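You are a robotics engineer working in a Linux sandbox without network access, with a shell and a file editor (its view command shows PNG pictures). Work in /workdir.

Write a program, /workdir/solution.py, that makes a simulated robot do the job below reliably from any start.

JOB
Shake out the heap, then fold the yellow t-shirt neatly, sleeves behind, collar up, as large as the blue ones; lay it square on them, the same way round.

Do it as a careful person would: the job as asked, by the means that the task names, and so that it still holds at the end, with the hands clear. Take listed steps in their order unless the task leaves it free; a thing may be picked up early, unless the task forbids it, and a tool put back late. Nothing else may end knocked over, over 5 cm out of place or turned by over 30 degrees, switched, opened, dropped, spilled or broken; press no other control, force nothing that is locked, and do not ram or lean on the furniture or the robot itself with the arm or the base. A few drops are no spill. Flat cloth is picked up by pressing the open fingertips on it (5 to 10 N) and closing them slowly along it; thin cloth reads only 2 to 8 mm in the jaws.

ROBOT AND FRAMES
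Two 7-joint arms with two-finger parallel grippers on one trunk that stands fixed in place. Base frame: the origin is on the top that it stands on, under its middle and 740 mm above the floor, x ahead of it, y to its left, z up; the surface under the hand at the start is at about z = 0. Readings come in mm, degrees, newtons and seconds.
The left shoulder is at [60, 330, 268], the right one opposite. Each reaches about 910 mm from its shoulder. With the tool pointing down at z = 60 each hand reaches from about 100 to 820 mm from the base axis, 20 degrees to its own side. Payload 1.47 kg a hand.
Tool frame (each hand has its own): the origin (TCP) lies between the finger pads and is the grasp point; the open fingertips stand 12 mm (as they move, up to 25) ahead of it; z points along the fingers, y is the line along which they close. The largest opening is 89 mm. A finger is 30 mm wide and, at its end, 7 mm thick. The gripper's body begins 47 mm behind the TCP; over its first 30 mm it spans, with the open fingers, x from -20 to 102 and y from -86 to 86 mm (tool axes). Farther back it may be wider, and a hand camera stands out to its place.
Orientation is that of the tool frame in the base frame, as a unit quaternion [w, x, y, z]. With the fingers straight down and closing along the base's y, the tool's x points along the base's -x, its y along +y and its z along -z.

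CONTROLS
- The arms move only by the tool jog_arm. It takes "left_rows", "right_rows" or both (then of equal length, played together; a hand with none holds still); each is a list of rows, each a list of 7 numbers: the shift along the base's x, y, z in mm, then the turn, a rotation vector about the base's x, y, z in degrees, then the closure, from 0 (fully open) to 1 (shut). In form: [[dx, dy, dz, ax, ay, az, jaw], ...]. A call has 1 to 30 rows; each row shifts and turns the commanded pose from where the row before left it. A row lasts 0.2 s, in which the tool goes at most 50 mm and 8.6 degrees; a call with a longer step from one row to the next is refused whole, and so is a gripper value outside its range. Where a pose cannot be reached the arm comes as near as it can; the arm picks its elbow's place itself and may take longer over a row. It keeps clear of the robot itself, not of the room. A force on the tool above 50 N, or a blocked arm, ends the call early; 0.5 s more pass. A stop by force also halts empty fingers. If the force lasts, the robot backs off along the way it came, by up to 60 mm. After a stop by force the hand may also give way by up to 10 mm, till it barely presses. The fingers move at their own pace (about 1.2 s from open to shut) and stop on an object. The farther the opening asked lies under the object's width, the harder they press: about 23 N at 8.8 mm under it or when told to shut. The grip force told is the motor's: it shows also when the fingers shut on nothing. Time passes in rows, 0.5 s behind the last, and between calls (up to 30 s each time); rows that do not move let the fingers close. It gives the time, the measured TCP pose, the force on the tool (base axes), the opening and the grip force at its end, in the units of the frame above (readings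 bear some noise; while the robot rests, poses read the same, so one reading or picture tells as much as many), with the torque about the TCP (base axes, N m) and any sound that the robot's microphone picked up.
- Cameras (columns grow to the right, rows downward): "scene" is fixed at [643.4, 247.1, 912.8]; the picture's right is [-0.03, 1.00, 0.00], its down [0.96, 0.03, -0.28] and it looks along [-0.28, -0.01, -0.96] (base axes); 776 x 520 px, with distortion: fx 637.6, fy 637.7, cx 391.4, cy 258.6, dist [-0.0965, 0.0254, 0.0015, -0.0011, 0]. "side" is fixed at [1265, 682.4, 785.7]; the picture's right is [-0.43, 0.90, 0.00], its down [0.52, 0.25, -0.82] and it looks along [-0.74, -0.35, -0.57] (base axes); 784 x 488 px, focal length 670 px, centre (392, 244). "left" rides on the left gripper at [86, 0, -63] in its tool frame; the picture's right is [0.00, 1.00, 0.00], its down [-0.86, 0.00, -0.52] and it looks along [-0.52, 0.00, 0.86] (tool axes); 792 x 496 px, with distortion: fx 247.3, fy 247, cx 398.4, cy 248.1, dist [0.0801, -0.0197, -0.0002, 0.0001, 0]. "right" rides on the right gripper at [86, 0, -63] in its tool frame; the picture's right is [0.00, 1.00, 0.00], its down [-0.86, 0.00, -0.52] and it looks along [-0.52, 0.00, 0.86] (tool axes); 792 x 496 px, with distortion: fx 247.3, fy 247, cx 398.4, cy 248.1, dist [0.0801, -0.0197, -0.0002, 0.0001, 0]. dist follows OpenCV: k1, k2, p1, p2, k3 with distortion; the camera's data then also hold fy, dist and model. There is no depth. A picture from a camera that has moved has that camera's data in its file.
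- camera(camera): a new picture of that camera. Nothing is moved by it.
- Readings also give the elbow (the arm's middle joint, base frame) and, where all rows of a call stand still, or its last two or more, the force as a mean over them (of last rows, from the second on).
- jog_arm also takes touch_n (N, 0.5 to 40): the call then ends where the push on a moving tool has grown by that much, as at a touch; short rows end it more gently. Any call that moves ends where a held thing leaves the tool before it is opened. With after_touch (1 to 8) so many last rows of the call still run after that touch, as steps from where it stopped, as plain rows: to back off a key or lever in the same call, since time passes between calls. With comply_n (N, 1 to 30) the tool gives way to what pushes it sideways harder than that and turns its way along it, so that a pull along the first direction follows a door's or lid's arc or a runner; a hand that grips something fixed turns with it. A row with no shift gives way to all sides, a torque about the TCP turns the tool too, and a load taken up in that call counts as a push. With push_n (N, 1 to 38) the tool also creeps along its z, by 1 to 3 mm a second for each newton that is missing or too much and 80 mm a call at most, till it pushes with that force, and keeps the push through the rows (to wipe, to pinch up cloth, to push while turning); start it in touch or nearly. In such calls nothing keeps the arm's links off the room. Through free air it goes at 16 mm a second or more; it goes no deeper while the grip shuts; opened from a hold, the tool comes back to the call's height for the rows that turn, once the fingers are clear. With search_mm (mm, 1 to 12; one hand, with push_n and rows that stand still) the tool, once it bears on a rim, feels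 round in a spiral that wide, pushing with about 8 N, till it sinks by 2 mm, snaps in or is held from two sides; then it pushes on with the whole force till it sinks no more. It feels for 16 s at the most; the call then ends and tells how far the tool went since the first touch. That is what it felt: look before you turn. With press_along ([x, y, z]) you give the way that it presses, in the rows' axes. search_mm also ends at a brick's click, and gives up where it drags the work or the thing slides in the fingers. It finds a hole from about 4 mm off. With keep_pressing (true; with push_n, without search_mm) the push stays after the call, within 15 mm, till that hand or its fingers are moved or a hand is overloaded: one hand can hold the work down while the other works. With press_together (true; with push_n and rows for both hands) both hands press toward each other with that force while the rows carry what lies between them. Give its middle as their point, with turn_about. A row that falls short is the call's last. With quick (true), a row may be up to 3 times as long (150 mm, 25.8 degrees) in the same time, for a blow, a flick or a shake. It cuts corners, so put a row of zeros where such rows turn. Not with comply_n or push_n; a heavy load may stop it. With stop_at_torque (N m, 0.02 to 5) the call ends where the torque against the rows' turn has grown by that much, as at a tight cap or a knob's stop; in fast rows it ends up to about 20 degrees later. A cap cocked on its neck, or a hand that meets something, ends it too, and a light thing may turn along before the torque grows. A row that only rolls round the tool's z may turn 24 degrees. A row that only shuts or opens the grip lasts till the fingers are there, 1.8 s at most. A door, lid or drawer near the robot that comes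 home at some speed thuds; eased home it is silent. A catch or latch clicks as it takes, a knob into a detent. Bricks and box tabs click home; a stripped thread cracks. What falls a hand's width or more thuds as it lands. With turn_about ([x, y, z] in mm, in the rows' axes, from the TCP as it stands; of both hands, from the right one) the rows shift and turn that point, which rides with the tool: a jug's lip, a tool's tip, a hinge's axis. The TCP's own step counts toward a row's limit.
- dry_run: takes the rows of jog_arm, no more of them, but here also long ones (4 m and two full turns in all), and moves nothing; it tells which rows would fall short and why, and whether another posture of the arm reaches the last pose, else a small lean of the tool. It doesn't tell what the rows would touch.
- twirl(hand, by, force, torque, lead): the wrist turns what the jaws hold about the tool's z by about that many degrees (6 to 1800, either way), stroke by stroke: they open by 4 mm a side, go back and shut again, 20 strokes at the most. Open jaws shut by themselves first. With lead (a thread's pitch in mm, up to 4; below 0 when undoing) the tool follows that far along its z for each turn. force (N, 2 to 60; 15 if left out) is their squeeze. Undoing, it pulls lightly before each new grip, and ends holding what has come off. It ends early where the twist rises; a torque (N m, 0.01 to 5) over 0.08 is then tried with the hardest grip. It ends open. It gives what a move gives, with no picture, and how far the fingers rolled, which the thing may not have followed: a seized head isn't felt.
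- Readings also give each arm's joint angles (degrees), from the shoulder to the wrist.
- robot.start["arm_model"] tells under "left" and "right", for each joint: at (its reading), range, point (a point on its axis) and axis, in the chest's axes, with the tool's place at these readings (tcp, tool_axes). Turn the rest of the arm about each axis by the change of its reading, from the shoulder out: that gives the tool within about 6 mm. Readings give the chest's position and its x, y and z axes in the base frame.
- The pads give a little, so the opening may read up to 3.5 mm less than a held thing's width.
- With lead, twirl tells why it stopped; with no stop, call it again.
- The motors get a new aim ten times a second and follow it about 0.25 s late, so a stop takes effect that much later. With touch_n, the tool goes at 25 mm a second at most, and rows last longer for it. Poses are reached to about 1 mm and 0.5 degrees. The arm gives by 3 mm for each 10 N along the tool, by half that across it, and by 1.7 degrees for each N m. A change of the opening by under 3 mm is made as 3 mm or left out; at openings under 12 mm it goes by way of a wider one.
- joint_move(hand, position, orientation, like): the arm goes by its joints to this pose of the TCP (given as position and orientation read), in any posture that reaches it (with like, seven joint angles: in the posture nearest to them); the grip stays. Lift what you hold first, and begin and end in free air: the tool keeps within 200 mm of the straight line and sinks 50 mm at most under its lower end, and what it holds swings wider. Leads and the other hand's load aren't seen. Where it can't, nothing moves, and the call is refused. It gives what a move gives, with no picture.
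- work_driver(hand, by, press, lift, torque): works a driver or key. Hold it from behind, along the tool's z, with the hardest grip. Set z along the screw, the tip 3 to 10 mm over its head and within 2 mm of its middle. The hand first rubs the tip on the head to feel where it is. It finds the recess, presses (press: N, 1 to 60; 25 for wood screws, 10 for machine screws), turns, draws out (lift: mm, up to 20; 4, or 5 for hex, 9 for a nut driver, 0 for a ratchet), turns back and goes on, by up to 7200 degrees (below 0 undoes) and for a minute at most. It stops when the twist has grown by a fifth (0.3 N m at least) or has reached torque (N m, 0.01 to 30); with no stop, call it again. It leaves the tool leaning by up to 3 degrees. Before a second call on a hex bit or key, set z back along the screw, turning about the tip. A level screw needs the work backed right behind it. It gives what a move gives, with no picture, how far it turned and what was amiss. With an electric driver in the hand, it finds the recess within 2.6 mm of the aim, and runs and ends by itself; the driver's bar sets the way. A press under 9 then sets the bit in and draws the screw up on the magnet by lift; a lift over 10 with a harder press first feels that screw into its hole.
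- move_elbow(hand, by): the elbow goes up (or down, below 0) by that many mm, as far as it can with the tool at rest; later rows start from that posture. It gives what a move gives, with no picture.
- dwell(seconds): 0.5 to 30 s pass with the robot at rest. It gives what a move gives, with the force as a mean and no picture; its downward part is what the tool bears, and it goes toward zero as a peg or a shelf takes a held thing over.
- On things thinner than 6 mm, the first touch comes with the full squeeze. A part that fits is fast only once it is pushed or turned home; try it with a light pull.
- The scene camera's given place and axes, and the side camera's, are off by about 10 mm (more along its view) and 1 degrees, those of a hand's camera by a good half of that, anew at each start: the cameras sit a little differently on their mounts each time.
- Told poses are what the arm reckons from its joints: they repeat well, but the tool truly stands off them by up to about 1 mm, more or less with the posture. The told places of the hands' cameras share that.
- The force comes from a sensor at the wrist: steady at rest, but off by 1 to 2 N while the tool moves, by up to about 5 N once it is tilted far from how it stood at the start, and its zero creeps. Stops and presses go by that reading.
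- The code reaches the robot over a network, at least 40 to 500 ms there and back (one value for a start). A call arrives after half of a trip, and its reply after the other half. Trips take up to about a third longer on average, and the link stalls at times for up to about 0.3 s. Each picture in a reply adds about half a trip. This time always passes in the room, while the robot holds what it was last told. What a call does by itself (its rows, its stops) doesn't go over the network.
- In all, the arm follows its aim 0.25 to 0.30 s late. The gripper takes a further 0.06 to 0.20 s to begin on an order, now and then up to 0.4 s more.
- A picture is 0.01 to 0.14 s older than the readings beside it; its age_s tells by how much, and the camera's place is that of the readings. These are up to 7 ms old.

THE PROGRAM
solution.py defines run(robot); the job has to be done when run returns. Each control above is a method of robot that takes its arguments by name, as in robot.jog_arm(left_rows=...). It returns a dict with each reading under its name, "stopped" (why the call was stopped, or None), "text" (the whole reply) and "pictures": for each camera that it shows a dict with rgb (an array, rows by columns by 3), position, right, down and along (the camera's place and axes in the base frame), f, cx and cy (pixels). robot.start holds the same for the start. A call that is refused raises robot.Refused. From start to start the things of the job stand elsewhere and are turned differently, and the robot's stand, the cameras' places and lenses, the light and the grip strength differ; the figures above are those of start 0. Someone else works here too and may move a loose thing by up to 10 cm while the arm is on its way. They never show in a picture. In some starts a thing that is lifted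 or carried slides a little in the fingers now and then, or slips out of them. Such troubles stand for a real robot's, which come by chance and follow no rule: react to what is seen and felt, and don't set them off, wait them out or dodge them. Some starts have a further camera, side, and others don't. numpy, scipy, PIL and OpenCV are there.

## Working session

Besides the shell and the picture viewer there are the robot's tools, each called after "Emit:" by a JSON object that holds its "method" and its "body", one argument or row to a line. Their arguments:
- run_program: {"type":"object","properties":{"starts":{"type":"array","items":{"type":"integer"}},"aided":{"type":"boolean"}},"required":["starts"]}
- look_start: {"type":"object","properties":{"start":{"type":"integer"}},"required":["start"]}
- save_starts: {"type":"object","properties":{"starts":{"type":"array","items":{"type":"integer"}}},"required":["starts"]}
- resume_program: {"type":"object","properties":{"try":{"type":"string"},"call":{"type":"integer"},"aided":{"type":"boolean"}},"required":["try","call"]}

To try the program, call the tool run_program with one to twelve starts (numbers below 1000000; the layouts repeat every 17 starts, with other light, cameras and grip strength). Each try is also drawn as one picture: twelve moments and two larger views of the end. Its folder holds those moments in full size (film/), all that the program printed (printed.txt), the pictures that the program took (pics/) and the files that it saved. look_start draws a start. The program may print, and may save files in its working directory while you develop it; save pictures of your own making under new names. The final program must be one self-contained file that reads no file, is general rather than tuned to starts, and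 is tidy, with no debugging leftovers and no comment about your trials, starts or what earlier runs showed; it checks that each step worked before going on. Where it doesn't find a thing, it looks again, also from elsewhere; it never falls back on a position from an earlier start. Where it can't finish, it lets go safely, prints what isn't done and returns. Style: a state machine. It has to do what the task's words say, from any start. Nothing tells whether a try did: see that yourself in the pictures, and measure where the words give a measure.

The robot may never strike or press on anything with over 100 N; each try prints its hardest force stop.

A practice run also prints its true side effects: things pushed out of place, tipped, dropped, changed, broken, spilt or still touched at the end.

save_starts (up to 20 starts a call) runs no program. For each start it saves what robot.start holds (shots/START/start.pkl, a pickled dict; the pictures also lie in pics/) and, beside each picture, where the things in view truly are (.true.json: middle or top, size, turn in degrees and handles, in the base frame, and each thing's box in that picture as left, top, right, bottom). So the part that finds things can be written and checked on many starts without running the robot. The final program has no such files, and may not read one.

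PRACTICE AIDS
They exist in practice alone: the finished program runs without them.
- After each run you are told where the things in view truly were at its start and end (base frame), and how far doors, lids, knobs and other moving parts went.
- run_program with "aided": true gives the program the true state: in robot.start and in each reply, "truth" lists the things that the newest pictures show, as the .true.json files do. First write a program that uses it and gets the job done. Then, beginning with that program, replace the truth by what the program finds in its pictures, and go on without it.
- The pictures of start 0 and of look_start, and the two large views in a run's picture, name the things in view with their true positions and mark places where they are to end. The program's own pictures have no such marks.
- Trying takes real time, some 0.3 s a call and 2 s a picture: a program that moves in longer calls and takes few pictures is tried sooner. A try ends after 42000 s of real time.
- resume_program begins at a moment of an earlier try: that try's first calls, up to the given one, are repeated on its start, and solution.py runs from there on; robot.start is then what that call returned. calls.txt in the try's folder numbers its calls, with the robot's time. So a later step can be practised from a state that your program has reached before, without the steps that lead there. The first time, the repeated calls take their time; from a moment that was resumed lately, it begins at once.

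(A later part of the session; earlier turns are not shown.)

```bash
cd /workdir; cat src/a_geom.py src/c_body.py
```

```text
import base64
import collections
import contextlib
import functools
import itertools
from enum import Enum

import cv2
import numpy as np
from scipy import ndimage as ndi
from scipy.optimize import least_squares
from scipy.spatial.transform import Rotation

HANDS = ("left", "right")
UP = np.array([0.0, 0.0, 1.0])
CORNERS = np.array([(-1, -1), (1, -1), (1, 1), (-1, 1)])


class Trouble(Exception):
    """A step did not work; the state machine looks again and goes on from what it sees."""


class Slip(Trouble):
    """The cloth has left a hand."""


class NoWay(Trouble):
    """The arms cannot do a step where the shirt lies."""


class Unfinished(Exception):
    """The job cannot be finished."""


# ---------------------------------------------------------------- geometry

def other(hand):
    return "left" if hand == "right" else "right"


def norm(v):
    return np.linalg.norm(v, axis=-1)


def unit(v):
    v = np.asarray(v, float)
    return v / np.maximum(norm(v), 1e-9)[..., None]


def heading(degrees):
    """The level unit vector at this angle from the base's x."""
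    a = np.radians(degrees)
    return np.stack([np.cos(a), np.sin(a), 0 * a], -1)


def bearing(v):
    return np.degrees(np.arctan2(v[..., 1], v[..., 0]))


def wrap(degrees):
    return (degrees + 180) % 360 - 180


def at_height(p, z):
    return np.array([p[0], p[1], z], float)


def spin(rotvec):
    """Rotation matrices of rotation vectors (radians)."""
    rotvec = np.asarray(rotvec, float)
    return Rotation.from_rotvec(rotvec.reshape(-1, 3)).as_matrix().reshape(rotvec.shape + (3,))


def turn_between(a, b):
    """The rotation vectors that take frames a to frames b."""
    m = b @ np.swapaxes(a, -1, -2)
    return Rotation.from_matrix(m.reshape(-1, 3, 3)).as_rotvec().reshape(m.shape[:-1])


def tool_down(yaw, lean=0.0, toward=0.0):
    """Fingers down with the tool's x at this yaw, then leant so that they point toward a bearing."""
    x = heading(yaw)
    frame = np.stack([x, np.cross(-UP, x), 0 * x - UP], -1)
    return spin(np.radians(lean)[..., None] * np.cross(-UP, heading(toward))) @ frame


def segment_distance(p, a, b):
    a, b = np.asarray(a, float), np.asarray(b, float)
    t = np.clip((p - a) @ (b - a) / max((b - a) @ (b - a), 1e-9), 0, 1)
    return norm(p - a - t[..., None] * (b - a))


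class Frame:
    """Level axes of a shirt: up points to its collar, side to the right of that. May stand for many at once."""

    def __init__(self, origin, angle):
        self.origin, self.angle = np.asarray(origin, float) * [1, 1, 0], angle
        self.up, self.side = heading(angle), heading(angle - 90)

    def __getitem__(self, index):
        return Frame(self.origin[index], self.angle[index])

    def at(self, local):
        """The places of points given as (side, up)."""
        local = np.asarray(local, float)
        origin = self.origin if local.ndim == 1 else self.origin[..., None, :]
        return origin + local @ np.stack([self.side, self.up], -2)

    def local(self, points):
        offset = points - self.origin
        return np.stack([(offset * self.side).sum(-1), (offset * self.up).sum(-1)], -1)


class Box(Frame):
    """A folded shirt or a pile of them, with its origin in the middle; the size is width and length."""

    def __init__(self, origin, angle, size, height=0.0):
        super().__init__(origin, angle)
        self.size, self.height = np.array(size, float), height

    def __getitem__(self, index):
        return Box(self.origin[index], self.angle[index], self.size, self.height)

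    def facing(self, angle):
        """The same rectangle, with that one of its four edges up which is nearest to the angle."""
        quarters = round(wrap(angle - self.angle) / 90)
        return Box(self.origin, self.angle + 90 * quarters, np.roll(self.size, quarters), self.height)

    def toward(self, goal, share):
        """Where it is after a share of the arc to the goal, turning evenly about one point."""
        turn, chord = wrap(goal.angle - self.angle), goal.origin - self.origin
        length = norm(chord) * share * np.sinc(share * turn / 360) / np.sinc(turn / 360)
        shift = length[..., None] * heading(bearing(chord) + (share - 1) * turn / 2)
        return Box(self.origin + shift, self.angle + share * turn, self.size)

    def outside(self, points):
        beyond = np.abs(self.local(points)) - self.size / 2
        return norm(np.maximum(beyond, 0)) + np.minimum(beyond.max(-1), 0)

    def corners(self, margin=0.0):
        return self.at(CORNERS * (self.size / 2 + margin))


class View:
    """A picture with its camera's data."""

    def __init__(self, picture):
        self.rgb = picture["rgb"]
        self.position = np.array(picture["position"], float)
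        self.axes = np.array([picture["right"], picture["down"], picture["along"]], float)
        self.lens = np.array([[picture["f"], 0, picture["cx"]],
                              [0, picture.get("fy", picture["f"]), picture["cy"]], [0, 0, 1.0]])
        self.dist = np.array(picture.get("dist", np.zeros(5)), float)

    def pixels(self, local):
        """Pixels of points given in the camera's axes; far outside the picture where not in view."""
        z = np.maximum(local[..., 2], 1e-3)
        x, y = local[..., 0] / z, local[..., 1] / z
        r2 = np.minimum(x * x + y * y, 100)
        (fx, _, cx), (_, fy, cy) = self.lens[:2]
        k1, k2, p1, p2, k3 = self.dist
        gain = 1 + r2 * (k1 + r2 * (k2 + r2 * k3))
        u = fx * (x * gain + 2 * p1 * x * y + p2 * (r2 + 2 * x * x)) + cx
        v = fy * (y * gain + p1 * (r2 + 2 * y * y) + 2 * p2 * x * y) + cy
        ahead = (local[..., 2] > 1) & (r2 < 1.1 * (cx * cx + cy * cy) / fx ** 2 + 0.1)
        return np.where(ahead[..., None], np.stack([u, v], -1), -999).astype(np.float32)

    def project(self, points):
        return self.pixels((points - self.position) @ self.axes.T)

    def holds(self, pixels):
        return ((pixels > 2) & (pixels < np.array(self.rgb.shape[1::-1]) - 3)).all(-1)


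# ---------------------------------------------------------------- the controls

WIDEST = 89.0
CAMERA_PLACE = np.array([86.0, 0.0, -63.0 - TIP])
CAMERA_AXES = np.array([[0, 1, 0], [-0.857, 0, -0.515], [-0.515, 0, 0.857]])
# The outline of an open finger as its hand's camera sees it, from the middle of its pad.
FINGER_OUTLINE = np.array([(-14.8, 0.4, -18), (-14.8, 0.4, 12), (14.8, 0.4, 12), (14.8, 8.3, 12), (14.8, 8.5, -4)])


def camera_shift(view, opening):
    """How far a hand's camera sits off its told place, in its own axes, by where the dark fingers show."""
    corners = FINGER_OUTLINE + [0, opening / 2, -TIP]
    points = np.concatenate([np.linspace(a, b, 8)[1:-1] for a, b in zip(corners, corners[1:])])
    along = np.repeat(np.diff(corners, axis=0), 6, 0)
    local = (np.r_[points, points * [1, -1, 1]] - CAMERA_PLACE) @ CAMERA_AXES.T
    outward = unit(np.cross(np.r_[along, -along * [1, -1, 1]] @ CAMERA_AXES.T, local))
    shade, shift = np.log(view.rgb.mean(2, dtype=np.float32) + 10), np.zeros(3)
    for step, reach in ((2.5, 2.5), (0.8, 1.0), (0.25, 0.6)):
        shifts = shift + step * np.array(list(itertools.product(range(-7, 8), repeat=3)))
        smooth = cv2.GaussianBlur(shade, (0, 0), reach)
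        beside, on = (cv2.remap(smooth, view.pixels(local - shifts[:, None] + d * outward), None, cv2.INTER_LINEAR)
                      for d in (reach, -reach))
        contrast = np.tanh(beside - on).mean(1)
        shift = shifts[contrast.argmax()]
    return shift * (contrast.max() > 0.3)


def each(value, hand):
    return value[hand] if isinstance(value, dict) else value


class Body:
    """The robot's controls with its newest readings."""

    def __init__(self, robot):
        self.robot, self.now = robot, robot.start
        chest = np.array(robot.start["chest position"], float)
        self.arms = {hand: Arm(robot.start["arm_model"][hand], chest, hand == "left") for hand in HANDS}
        self.opening = {hand: WIDEST for hand in HANDS}
        self.camera_shifts = {hand: camera_shift(View(robot.start["pictures"][hand]), robot.start[hand + "_width"])
                              for hand in HANDS}

    def call(self, control, **arguments):
        self.now = getattr(self.robot, control)(**arguments)
        return self.now

    def look(self, camera):
        view = View(self.robot.camera(camera=camera)["pictures"][camera])
        view.position += self.camera_shifts.get(camera, np.zeros(3)) @ view.axes
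        return view

    def pose(self, hand):
        w, x, y, z = self.now[hand + "_orientation"]
        frame = Rotation.from_quat([x, y, z, w]).as_matrix()
        return self.now[hand + "_position"] + TIP * frame[:, 2], frame

    def posture(self, hand):
        return np.radians(self.now[hand + "_joint angles"])

    def spheres(self, hand):
        return self.arms[hand].spheres(self.posture(hand)[None])[0]

    def width(self, hand):
        return self.now[hand + "_width"]

    def swing(self, hand, goal, splits=3):
        """Go straight by the joints to a posture, in pieces that keep the tool near a straight line."""
        start = self.posture(hand)
        if np.abs(goal - start).max() < 0.02:
            return
        steps = np.linspace(0, 1, 13)[:, None]
        path, frames = self.arms[hand].pose(start + steps * (goal - start))
        direct = (segment_distance(path, path[0], path[-1]).max() < 150
                  and path[:, 2].min() > min(path[0, 2], path[-1, 2]) - 35)
        if (direct or not splits) and self.arms[hand].plain(goal[None])[0]:
            x, y, z, w = Rotation.from_matrix(frames[-1]).as_quat()
            with contextlib.suppress(self.robot.Refused):
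                reply = self.call("joint_move", hand=hand, position=(path[-1] - TIP * frames[-1, :, 2]).tolist(),
                                  orientation=[float(w), float(x), float(y), float(z)],
                                  like=np.degrees(goal).tolist())
                if reply["stopped"]:
                    raise Trouble(f"the {hand} arm was stopped: {reply['stopped']}")
                return
        if not splits:
            Rows(self, [hand]).to({hand: (path[-1], frames[-1])}).play()
            return
        self.swing(hand, (start + goal) / 2, splits - 1)
        if np.abs(self.posture(hand) - (start + goal) / 2).max() < 0.2:
            self.swing(hand, goal, splits - 1)


class Rows:
    """Rows for one hand or both, built from poses and then played."""

    def __init__(self, body, hands):
        self.body = body
        self.poses = {hand: body.pose(hand) for hand in hands}
        self.opening = {hand: body.opening[hand] for hand in hands}
        self.rows = {hand: [] for hand in hands}

    def to(self, poses, speed=240.0, opening=None, least=1):
        """Go to the poses at a speed in mm/s, the jaws going evenly to an opening, or each to its own."""
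        shifts = {hand: place - self.poses[hand][0] - TIP * (frame - self.poses[hand][1])[:, 2]
                  for hand, (place, frame) in poses.items()}
        turns = {hand: np.degrees(turn_between(self.poses[hand][1], poses[hand][1])) for hand in poses}
        count = max(least, *(int(np.ceil(max(norm(shifts[hand]) * 5 / speed, norm(turns[hand]) / max(8.2, speed / 30))))
                             for hand in poses))
        for hand in poses:
            goal = self.opening[hand] if opening is None else each(opening, hand)
            for gap in np.linspace(self.opening[hand], goal, count + 1)[1:]:
                self.rows[hand].append(np.r_[shifts[hand] / count, turns[hand] / count, 1 - gap / WIDEST])
            self.poses[hand], self.opening[hand] = poses[hand], goal
        return self

    def by(self, shift, speed=240.0, opening=None, least=1):
        """Shift all hands alike, or each by its own shift."""
        return self.to({hand: (place + each(shift, hand), frame) for hand, (place, frame) in self.poses.items()},
                       speed, opening, least)

    def along(self, course, stages, speeds):
        for stage, speed in zip(stages, np.broadcast_to(speeds, len(stages))):
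            self.to(course.poses(stage), speed)
        return self

    def rest(self, count):
        return self.by(np.zeros(3), least=count)

    def play(self, **options):
        rows = {hand: np.array(rows) for hand, rows in self.rows.items()}
        for first in range(0, len(next(iter(rows.values()))), 30):
            part = {hand: rows[hand][first:first + 30] for hand in rows}
            if any(norm(r[:, :3]).max() > 49.9 or norm(r[:, 3:6]).max() > 8.5 for r in part.values()):
                options["quick"] = True
            reply = self.body.call("jog_arm", **{hand + "_rows": part[hand].tolist() for hand in part}, **options)
            for hand in part:
                reached = part[hand][-1, 6] == part[hand][0, 6] or not reply["stopped"]
                self.body.opening[hand] = (1 - part[hand][-1, 6]) * WIDEST if reached else self.body.width(hand)
            if "left the tool" in (reply["stopped"] or ""):
                raise Slip("the cloth has slipped out of a hand")
            if reply["stopped"] and "touch_n" not in options:
                raise Trouble(f"the move was stopped: {reply['stopped']}")
            if reply["stopped"]:
                return
        for hand, (place, _) in self.poses.items():
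            if "push_n" not in options and norm(self.body.pose(hand)[0] - place) > 45:
                raise Trouble(f"the {hand} hand did not get where it was sent")
```

```bash
cd /workdir; cat src/b_arm.py
```

```text
# ---------------------------------------------------------------- the arms and the room

# Spheres round the right arm standing upright: link, place from the shoulder, radius. The left is its mirror image.
LINK_SPHERES = np.array([
    (0, 0, 0, -225, 54), (0, 0, 0, -150, 46), (0, 0, 0, -70, 46), (0, 0, 15, 0, 50),
    (1, 0, 75, 0, 52), (1, 0, 80, 65, 50), (1, 0, 65, 135, 52), (1, 0, 0, 155, 48),
    (2, 10, 0, 225, 48), (2, 52, 15, 293, 48), (2, 52, -30, 293, 48),
    (3, 52, -80, 293, 48), (3, 15, -80, 345, 48), (3, -25, -60, 390, 48), (3, -25, 0, 400, 47),
    (4, -25, 0, 470, 44), (4, -25, -50, 555, 40), (4, -25, -55, 635, 42),
    (5, -25, 0, 635, 45), (5, -101, 0, 625, 48), (5, -101, 0, 700, 46)], float)
# A hand's place is that of its shut fingertips, this far ahead of the TCP.
TIP = 25.0
# Spheres round the gripper and its camera, in tool axes from the fingertips.
TOOL_SPHERES = np.array([(0, 0, -155, 52), (0, 0, -110, 48), (0, 52, -73, 30), (0, -52, -73, 30),
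                         (86, 0, -88, 24), (-45, 0, -115, 25), (0, 0, -35, 22)], float)
RADII = np.r_[LINK_SPHERES[:, 4], TOOL_SPHERES[:, 3]]
SHOULDER, WRIST, GRIPPER = 8, 17, len(LINK_SPHERES)   # where these parts end or begin among the spheres
FLOOR_GRACE = np.r_[[999] * SHOULDER, [12] * (GRIPPER - SHOULDER), 12, 12, 32, 32, 12, 12, 999]
POLE = [((0, 0, 0), (0, 0, 60), 50), ((45, 0, 100), (-100, 0, 100), 32),
        ((-5, 0, 120), (-160, 0, 780), 24), ((-110, -25, 825), (-110, 25, 825), 75)]
STRAIGHT_ELBOW = 26.0
ROOMY = 40.0        # a gap that leaves room to spare
TUCKED = np.array([0, -42, 0, 156, 0, 66, 0])     # joint angles with the arm drawn in
TABLE_LENGTH, TABLE_DEPTH = 1430.0, 810.0
SHELF_DEPTH, SHELF_HEIGHT, SHELF_MARGIN = 300.0, 678.0, 30.0


class Arm:
    """Kinematics of one arm, for many postures at once (radians)."""

    def __init__(self, model, chest, mirrored):
        self.at = np.radians(model["at"])
        self.limits = np.radians(model["range"])
        self.points = np.array(model["point"]) + chest
        self.axes = unit(model["axis"])
        self.base = at_height(self.points[0], 0)
        self.tool = Rotation.from_matrix(np.array(model["tool_axes"]).T).as_matrix()
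        self.tip = np.array(model["tcp"]) + chest + TIP * self.tool[:, 2]
        self.cross = np.array([np.cross(np.eye(3), a) for a in self.axes])
        self.cross2 = self.cross @ self.cross
        turns, shifts = self.chain(np.zeros((1, 7)))
        link = LINK_SPHERES[:, 0].astype(int)
        upright = self.points[0] + LINK_SPHERES[:, 1:4] * [1, -1 if mirrored else 1, 1]
        self.link = np.r_[link, np.full(len(TOOL_SPHERES), 6)]
        self.centres = np.r_[np.einsum("sab,sa->sb", turns[0, link], upright - shifts[0, link]),
                             self.tip + TOOL_SPHERES[:, :3] @ self.tool.T]

    def chain(self, q):
        d = (q - self.at)[..., None, None]
        turns = np.eye(3) + np.sin(d) * self.cross + (1 - np.cos(d)) * self.cross2
        shifts = self.points[..., None] - turns @ self.points[..., None]
        for j in range(1, 7):
            shifts[:, j] = shifts[:, j - 1] + turns[:, j - 1] @ shifts[:, j]
            turns[:, j] = turns[:, j - 1] @ turns[:, j]
        return turns, shifts[..., 0]

    def pose(self, q):
        turns, shifts = self.chain(q)
        return turns[:, 6] @ self.tip + shifts[:, 6], turns[:, 6] @ self.tool

    def spheres(self, q):
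        turns, shifts = self.chain(q)
        return np.einsum("nsab,sb->nsa", turns[:, self.link], self.centres) + shifts[:, self.link]

    def plainness(self, q):
        """Above 0 where a joint move can be trusted to end in the posture: the wrist is well ahead of the first axis."""
        wrist = self.spheres(q)[:, WRIST + 1] - self.base
        return np.minimum(200 * (q[:, 1] + 1), (wrist * heading(np.degrees(q[:, 0] * self.axes[0, 2]))).sum(1) - 110)

    def plain(self, q):
        return self.plainness(q) > 0

    def follow(self, q, position, frame, steps):
        """Go toward tool poses with the least joint motion, as the arm's controller does. Also gives the miss."""
        for _ in range(steps):
            turns, shifts = self.chain(q)
            tip = turns[:, 6] @ self.tip + shifts[:, 6]
            axes = (turns @ self.axes[..., None])[..., 0]
            levers = tip[:, None] - (turns @ self.points[..., None])[..., 0] - shifts
            jacobian = np.concatenate([np.cross(axes, levers), 200 * axes], 2)
            m = frame @ np.swapaxes(turns[:, 6] @ self.tool, 1, 2)
            twist = np.stack([m[:, 2, 1] - m[:, 1, 2], m[:, 0, 2] - m[:, 2, 0], m[:, 1, 0] - m[:, 0, 1]], 1) / 2
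            angle = np.arctan2(norm(twist), (np.einsum("nii->n", m) - 1) / 2)
            error = np.c_[position - tip, 200 * unit(twist) * angle[:, None]]
            gram = np.swapaxes(jacobian, 1, 2) @ jacobian + 30 * np.eye(6)
            dq = (jacobian @ np.linalg.solve(gram, error[..., None]))[..., 0]
            dq *= np.minimum(1, 0.5 / np.maximum(np.abs(dq).max(1), 1e-9))[:, None]
            q = np.clip(q + dq, self.limits[:, 0], self.limits[:, 1])
        return q, norm(error)

    def postures(self, position, frame, swivel):
        """An elbow-up posture for each tool pose, with the elbow swung out by about so much. Also gives the miss."""
        wrist = position - 272 * frame[:, :, 2] - self.points[0]
        around = np.arctan2(wrist[:, 1], wrist[:, 0])
        reach = np.clip(norm(wrist) - 50, 120, 620)
        hand = self.axes[0, 2]
        q = np.zeros((len(position), 7))
        q[:, 2] = swivel
        q[:, 0] = hand * around - 0.7 * q[:, 2]
        q[:, 3] = 0.4 + np.arccos((reach ** 2 - 298 ** 2 - 351 ** 2) / (2 * 298 * 351))
        q[:, 1] = np.arctan2(norm(wrist[:, :2]), wrist[:, 2]) - 0.5 * q[:, 3]
        q[:, 5] = np.pi - q[:, 1] - q[:, 3]
        twist = turn_between(self.pose(q)[1], frame)
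        q[:, 6] = -hand * twist[:, 2]
        return self.follow(np.clip(q, self.limits[:, 0], self.limits[:, 1]), position, frame, 14)


class Room:
    """The table, with a wall and shelves along one side, a wall at one end and a fan off the other."""

    def __init__(self, angle, end, wall):
        self.axes = np.array([heading(angle), heading(angle + 90), UP])   # to the free end, to the wall, up
        self.end, self.wall = end, wall
        self.pile = None

    def on_table(self, points):
        """How far inside the table's outline the points lie."""
        u, v = points @ self.axes[0] - self.end, points @ self.axes[1] - self.wall
        return np.minimum(np.minimum(-u, u + TABLE_LENGTH), np.minimum(-v, v + TABLE_DEPTH))

    def from_walls(self, points):
        return np.minimum(self.wall - points @ self.axes[1], points @ self.axes[0] - self.end + TABLE_LENGTH)

    def ground(self, points):
        """The height at which cloth would lie at these points: it drapes down from the pile."""
        if self.pile is None:
            return 0 * points[..., 0]
        return self.pile.height * np.clip(0.85 - self.pile.outside(points) / 50, 0, 1)

    def gaps(self, centres):
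        """The gap between each sphere of an arm and the nearest fixed thing."""
        u, v, z = np.moveaxis(centres @ self.axes.T - [self.end, self.wall, 0], -1, 0)
        beside, below = np.maximum(-SHELF_DEPTH - v, 0), np.maximum(SHELF_HEIGHT - z, 0)
        shelf = np.sqrt(beside ** 2 + below ** 2 + np.maximum(u - 10, 0) ** 2)
        along = np.maximum(np.minimum(np.abs(u + 215), np.abs(u + TABLE_LENGTH - 215)) - 25, 0)
        bracket = np.sqrt(along ** 2 + np.maximum(-255 - v, 0) ** 2 + np.maximum(SHELF_HEIGHT - 25 - z, 0) ** 2)
        fan = np.sqrt((u - 470) ** 2 + (v + 420) ** 2 + (z - 250) ** 2) - 260
        gap = np.minimum.reduce([shelf - SHELF_MARGIN, bracket - SHELF_MARGIN / 2, fan, -v, u + TABLE_LENGTH])
        for a, b, radius in POLE:
            gap = np.minimum(gap, segment_distance(centres, a, b) - radius)
        floor = np.hypot(z - self.ground(centres), np.minimum(self.on_table(centres), 0))
        return np.minimum(gap, floor + FLOOR_GRACE) - RADII


def sphere_gaps(a, a_radii, b, b_radii):
    """For each sphere of a, the gap to the nearest of b."""
    squares = (a * a).sum(-1)[..., None] + (b * b).sum(-1)[..., None, :] - 2 * a @ np.swapaxes(b, -1, -2)
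    return (np.sqrt(np.maximum(squares, 0)) - b_radii).min(-1) - a_radii


def sag(frame, opening):
    """How far the lowest corner of the fingertips of a leaning hand lies under their middle."""
    return np.abs(frame[..., 2, :2]) @ [15, opening / 2 + 4]


def easy_lean(away):
    """How far the tool had best lean outward at points this far from its arm's foot: more where high or far."""
    radius, z = norm(away[..., :2]), away[..., 2]
    return np.maximum(np.clip((z - 200) * 0.22, 0, 75) * np.clip((radius - 220) / 250, 0, 1),
                      np.clip((np.hypot(radius, 0.5 * z) - 660) * 0.27, 0, 70))


class Planner:
    """Finds postures and paths that keep the arms off the room, the pole and each other."""

    def __init__(self, arms, room):
        self.arms, self.room = arms, room
        self.rng = np.random.default_rng(0)
        self.known = collections.defaultdict(list)      # the settings of courses found so far, by their length
        # What stays of an arm wherever it is moved aside: its column and the room round its shoulder.
        rank = np.arange(len(RADII))
        column = np.where(rank[:, None] < 4, UP * (45 + 70 * rank[:, None]),
                          55 * heading(60.0 * rank) + UP * (270 + 60 * ((rank[:, None] - 4) // 6)))
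        self.columns = {hand: arm.base + column for hand, arm in arms.items()}
        # What hanging cloth has to pass: x, y and radius of the feet, the pole and the bar on it.
        self.posts = np.array([(*arm.base[:2], 52) for arm in arms.values()] + [(0, 0, 46), (-70, 0, 36)])

    def gaps(self, centres, others=None):
        """The gaps from an arm's spheres to the room, to its own shoulder and to the other arm's spheres."""
        own = sphere_gaps(centres[..., WRIST:, :], RADII[WRIST:], centres[..., :SHOULDER + 1, :], RADII[:SHOULDER + 1])
        between = [] if others is None else [sphere_gaps(centres, RADII, others, RADII)]
        return np.concatenate([self.room.gaps(centres)[..., 4:], own + 5, *between], -1)

    def clearance(self, hand, q, others=None):
        return self.gaps(self.arms[hand].spheres(q), others).min(-1)

    def faults(self, hand, q, miss, gaps):
        """What is amiss in each posture: 0 where there is room to spare, over 3 where it will not do."""
        limits = self.arms[hand].limits
        spare = np.degrees(np.minimum(q - limits[:, 0], limits[:, 1] - q))
        spare[..., 3] = np.minimum(spare[..., 3], (np.degrees(q[..., 3]) - STRAIGHT_ELBOW) / 2)
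        return np.maximum(np.concatenate([(ROOMY - gaps) / 9, (10 - spare) / 2.5, miss[..., None] / 3 - 1], -1), 0)

    def strain(self, hand, q, miss, others=None):
        """Under 1 for a posture with room to spare, over 10 for one that will not do."""
        return self.faults(hand, q, miss, self.gaps(self.arms[hand].spheres(q), others)).max(-1) ** 2

    def tucked(self, hand):
        """A posture with the arm drawn in and turned to where it has room."""
        q = np.radians(TUCKED + self.rng.normal(size=(12, 7)) * [50, 5, 5, 4, 5, 10, 30])
        return q[(self.clearance(hand, q, self.columns[other(hand)]) + 99 * self.arms[hand].plain(q)).argmax()]

    def route(self, hand, start, goal, others, floor):
        """Postures that lead from start to goal by straight joint moves, the hand staying above floor.
        Among the postures tried on the way are some with the arm tucked in, to turn past the pole."""
        arm = self.arms[hand]
        ends = np.array([start, goal])
        at_ends = self.clearance(hand, ends, others)
        floor = min(floor, arm.pose(ends)[0][:, 2].min() - 15)

        def roomy(q):
            """Only near a tight start or goal may the arm be as tight as there."""
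            least = (at_ends - 3 + 25 * np.abs(q[:, None] - ends).max(2)).min(1)
            return self.clearance(hand, q, others) > np.minimum(least, 22)

        def free(a, b):
            q = (a[:, None] + np.linspace(0, 1, 22)[:, None] * (b - a)[:, None]).reshape(-1, 7)
            ok = roomy(q) & (arm.pose(q)[0][:, 2] > floor)
            return ok.reshape(len(a), -1).all(1)

        if free(ends[:1], ends[1:])[0]:
            return [goal]
        trees = [[[start]], [[goal]]]
        for attempt in range(14):
            mix = self.rng.uniform(-0.1, 1.1, size=(150, 7))
            via = start + mix * (goal - start) + self.rng.normal(size=(150, 7)) * (0.2 + 0.06 * attempt)
            if attempt:
                via[:60, 1:6] = np.radians(TUCKED[1:6] + self.rng.normal(size=(60, 5)) * [12, 12, 9, 15, 20])
                via[:30, 0] = ends[np.arange(30) % 2, 0] + 0.15 * self.rng.normal(size=30)
            via = np.clip(via, arm.limits[:, 0] + 0.1, arm.limits[:, 1] - 0.1)
            via = via[roomy(via) & arm.plain(via)]
            if not len(via):
                continue
            links = []
            for tree in trees:
                tips = np.array([branch[-1] for branch in tree])
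                nearest = np.abs(via[:, None] - tips).max(2).argmin(1)
                links.append((nearest, free(tips[nearest], via)))
            both = np.flatnonzero(links[0][1] & links[1][1])
            if len(both):
                paths = [trees[0][links[0][0][i]] + [via[i]] + trees[1][links[1][0][i]][::-1] for i in both]
                path = min(paths, key=lambda path: np.abs(np.diff(path, axis=0)).max(1).sum())
                short = [start]
                while len(path) > 1:
                    reached = free(np.tile(path[0], (len(path) - 1, 1)), np.array(path[1:]))
                    path = path[1 + max(np.flatnonzero(reached), default=0):]
                    short.append(path[0])
                return short[1:]
            for tree, (nearest, ok) in zip(trees, links):
                tree += [tree[nearest[i]] + [via[i]] for i in np.flatnonzero(ok)[:25]]
        return None


class Key:
    """A key point of a hand's path. The tool points down at a yaw and leans along a level vector, in degrees.
    The planner may add as much turn about the tool's x (roll), y (pitch) and z (swing) as given, and may shift
    the hands together along x, y and z and turn them about their middle by as much as they may roam.
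    A key that leaves no turn open gets what the key before it gets."""

    def __init__(self, position, yaw, loose=(0, 0, 0), lean=0 * UP, roam=(0, 0, 0, 0)):
        self.position, self.yaw = np.array(position, float), float(yaw)
        self.loose, self.lean, self.roam = loose, lean, roam

    def frame(self):
        return tool_down(self.yaw, norm(self.lean), bearing(self.lean))


def between_keys(places, frames, stages):
    """Poses part of the way from key to key: stage 2.5 is midway between keys 2 and 3."""
    key = np.minimum(np.asarray(stages).astype(int), places.shape[-2] - 2)
    share = (stages - key)[..., None]
    turn = turn_between(frames[..., key, :, :], frames[..., key + 1, :, :])
    return ((1 - share) * places[..., key, :] + share * places[..., key + 1, :], spin(share * turn) @ frames[..., key, :, :])


class Course:
    """The way of one hand or both along their keys. What the keys leave open is settled by numbers from -1 to 1:
    for each hand the swivel of its elbow at the start and its turns at each key, then the roaming at each key."""

    def __init__(self, planner, keys):
        self.planner, self.hands = planner, list(keys)
        self.places, self.yaws, self.loose, self.wanted = (
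            {hand: np.array([part(key) for key in keys[hand]], float) for hand in keys}
            for part in (lambda key: key.position, lambda key: key.yaw, lambda key: key.loose, Key.frame))
        self.roam = np.array([key.roam for key in keys[self.hands[0]]], float)
        self.count = count = len(self.roam)
        self.leads = np.maximum.accumulate(np.arange(count) * self.loose[self.hands[0]].any(1))
        self.play = np.concatenate([np.r_[1, self.loose[hand].ravel()] for hand in keys] + [self.roam.ravel()])
        self.owners = np.r_[np.tile(np.r_[0, np.repeat(range(count), 3)], len(keys)), np.repeat(range(count), 4)]
        index = np.arange(len(self.play))
        self.numbers = {hand: np.r_[index[k * (1 + 3 * count):][:1 + 3 * count], index[-4 * count:]] for k, hand in enumerate(keys)}
        legs = np.max([np.maximum(norm(np.diff(self.places[hand], axis=0)) / 70, np.abs(np.diff(self.yaws[hand])) / 20)
                       for hand in keys], 0)
        self.stages = np.r_[0, np.concatenate([key + np.linspace(0, 1, int(leg) + 2)[1:] for key, leg in enumerate(legs)])]
        self.begun = None       # the arms' postures at the first of the stages, once they are on their way
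        self.grips = self.settled = self.postures = self.strain = self.cost = None

    def key_poses(self, hand, numbers):
        turns = (numbers[:, 1:1 + 3 * self.count].reshape(-1, self.count, 3) * self.loose[hand])[:, self.leads]
        roams = (numbers[:, -4 * self.count:].reshape(-1, self.count, 4) * self.roam)[:, self.leads]
        axes = np.radians(turns[..., None, :]) * tool_down(self.yaws[hand])
        both = spin(np.radians(roams[..., 3:]) * UP)
        frames = both @ spin(axes[..., 2]) @ spin(axes[..., 0] + axes[..., 1]) @ self.wanted[hand]
        middle = np.mean(list(self.places.values()), 0)
        places = middle + roams[..., :3] + (both @ (self.places[hand] - middle)[..., None])[..., 0]
        return places + sag(frames, 0.0)[..., None] * UP, frames

    def poses(self, stage):
        """Each hand's place and frame at a key, or part of the way on to the next."""
        keys = {hand: self.key_poses(hand, self.settled[None, self.numbers[hand]]) for hand in self.hands}
        return {hand: between_keys(places[0], frames[0], np.float64(stage)) for hand, (places, frames) in keys.items()}

    def track(self, hand, numbers):
        """One arm's postures, spheres and faults at all stages, and what else is not to its liking."""
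        planner, arm = self.planner, self.planner.arms[hand]
        places, frames = self.key_poses(hand, numbers)
        if self.begun:
            q, miss = np.tile(self.begun[hand], (len(numbers), 1)), np.zeros(len(numbers))
            places[:, int(self.stages[0])], frames[:, int(self.stages[0])] = arm.pose(q)
        else:
            q, miss = arm.postures(places[:, 0], frames[:, 0], 1.3 * numbers[:, 0])
            miss = np.maximum(miss, 13 - 0.4 * arm.plainness(q))
        places, frames = between_keys(places, frames, self.stages)
        steps = [(q, miss)]
        for stage in range(1, len(self.stages)):
            steps.append(arm.follow(steps[-1][0], places[:, stage], frames[:, stage], 3))
        q, miss = (np.stack(part, 1) for part in zip(*steps))
        centres = arm.spheres(q.reshape(-1, 7)).reshape(*miss.shape, -1, 3)
        gaps = planner.gaps(centres, planner.columns[other(hand)] if len(self.hands) == 1 else None)
        angles = np.degrees(q)
        # The controller is hard to foretell with the elbow shut or swung far out, or with the wrist straight.
        unsure = np.maximum(np.c_[angles[..., 3] - 145, np.abs(angles[..., 2]) - 75, 25 - np.abs(angles[..., 5])], 0) / 20
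        dislikes = np.c_[unsure, 0.8 * np.diff(q, axis=1).reshape(len(q), -1), 0.5 * numbers]
        return q, centres, planner.faults(hand, q, miss, gaps).reshape(len(q), -1), dislikes

    def judge(self, settings):
        """For many settings of the numbers: the residuals of each arm and of the pair, the strain and the postures."""
        faults, dislikes, postures, centres = {}, {}, {}, {}
        for hand in self.hands:
            numbers, back = np.unique(settings[:, self.numbers[hand]], axis=0, return_inverse=True)
            postures[hand], centres[hand], faults[hand], dislikes[hand] = (part[back.ravel()] for part in self.track(hand, numbers))
        if len(self.hands) == 2:
            left, right = centres["left"], centres["right"]
            cloth = left[..., -1:, :2] + np.linspace(0, 1, 6)[:, None] * (right - left)[..., -1:, :2]
            gaps = np.concatenate([sphere_gaps(left, RADII, right, RADII),
                                   sphere_gaps(cloth, -20, self.planner.posts[:, :2], self.planner.posts[:, 2])], -1)
            faults["pair"] = np.maximum(ROOMY - gaps, 0).reshape(len(gaps), -1) / 9
        residuals = {part: np.c_[0.6 * amiss ** 1.5, dislikes.get(part, amiss[:, :0])] for part, amiss in faults.items()}
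        return residuals, np.max([amiss.max(1) for amiss in faults.values()], 0) ** 2, postures

    def choose(self, settings):
        """Keep the best of these settings."""
        residuals, strains, postures = self.judge(settings)
        costs = sum((part ** 2).sum(1) for part in residuals.values())
        best = costs.argmin()
        self.settled, self.strain, self.cost = settings[best], strains[best], costs[best]
        self.postures = {hand: postures[hand][best] for hand in self.hands}

    def draft(self, count=64):
        """Settle the numbers roughly: draw some round an easy lean, and pair the best of each hand.
        Those of earlier courses are tried too."""
        rng, settings = self.planner.rng, np.zeros((count, len(self.play)))
        for hand in self.hands:
            away, loose = self.places[hand] - self.planner.arms[hand].base, np.maximum(self.loose[hand], 1)
            easy = np.einsum("kab,ka->kb", tool_down(self.yaws[hand]), easy_lean(away)[:, None] * heading(bearing(away) - 90))
            drift = (0.85 * rng.normal(size=(count, 1, 3)) + 0.35 * rng.normal(size=(count, self.count, 3))) * np.linspace(0, 1.5, count)[:, None, None]
            turns = np.clip(easy / loose, -1, 1) + 0.5 * drift * np.minimum(loose, 50) / loose
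            settings[:, self.numbers[hand][:1 + turns[0].size]] = np.c_[0.45 * rng.normal(size=count), turns.reshape(count, -1)]
        settings = np.clip(settings, -1, 1) * (self.play > 0)
        residuals, pairs = self.judge(settings)[0], np.zeros((7 ** len(self.hands), len(self.play)))
        for hand, ranks in zip(self.hands, np.indices([7] * len(self.hands))):
            best = np.argsort((residuals[hand] ** 2).sum(1))[ranks.ravel()]
            pairs[:, self.numbers[hand]] = settings[best][:, self.numbers[hand]]
        self.choose(np.array([*pairs, *self.planner.known[len(self.play)][-12:]]) * (self.play > 0))
        return self

    def polish(self, rounds=14):
        """Improve the numbers by damped least squares."""
        nudges = 0.02 * np.eye(len(self.play))[self.play > 0]
        for done in range(rounds):
            cost, now = self.cost, self.settled
            residuals = np.concatenate(list(self.judge(np.r_[[now], now + nudges])[0].values()), 1)
            slopes = residuals[1:] - residuals[0]
            pull = -slopes @ residuals[0]
            free = np.sign(pull) * now[self.play > 0] < 1
            gram = slopes[free] @ slopes[free].T
            steps = [np.linalg.solve(gram + damping * np.eye(len(gram)), pull[free]) @ nudges[free]
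                     for damping in 2e-5 * max(cost, 10) * 4.0 ** np.arange(-1, 6)]
            self.choose(np.clip(now + np.r_[[0 * now], steps], -1, 1))
            if self.cost > cost - max(0.04 * cost, 0.4) or (self.strain > 14 and self.cost * (self.cost / cost) ** (rounds - done) > 600):
                break
        return self

    def go_on(self, key, postures):
        """Reckon the rest of the way anew from the arms' true postures at a key. Tells whether it can be done."""
        self.begun, self.stages, self.play = postures, self.stages[self.stages >= key], self.play * (self.owners > key)
        planned = self.strain
        self.choose(self.settled[None])
        if self.strain > max(planned + 1.5, 5):
            self.polish(5)
        return self.strain < 14
```

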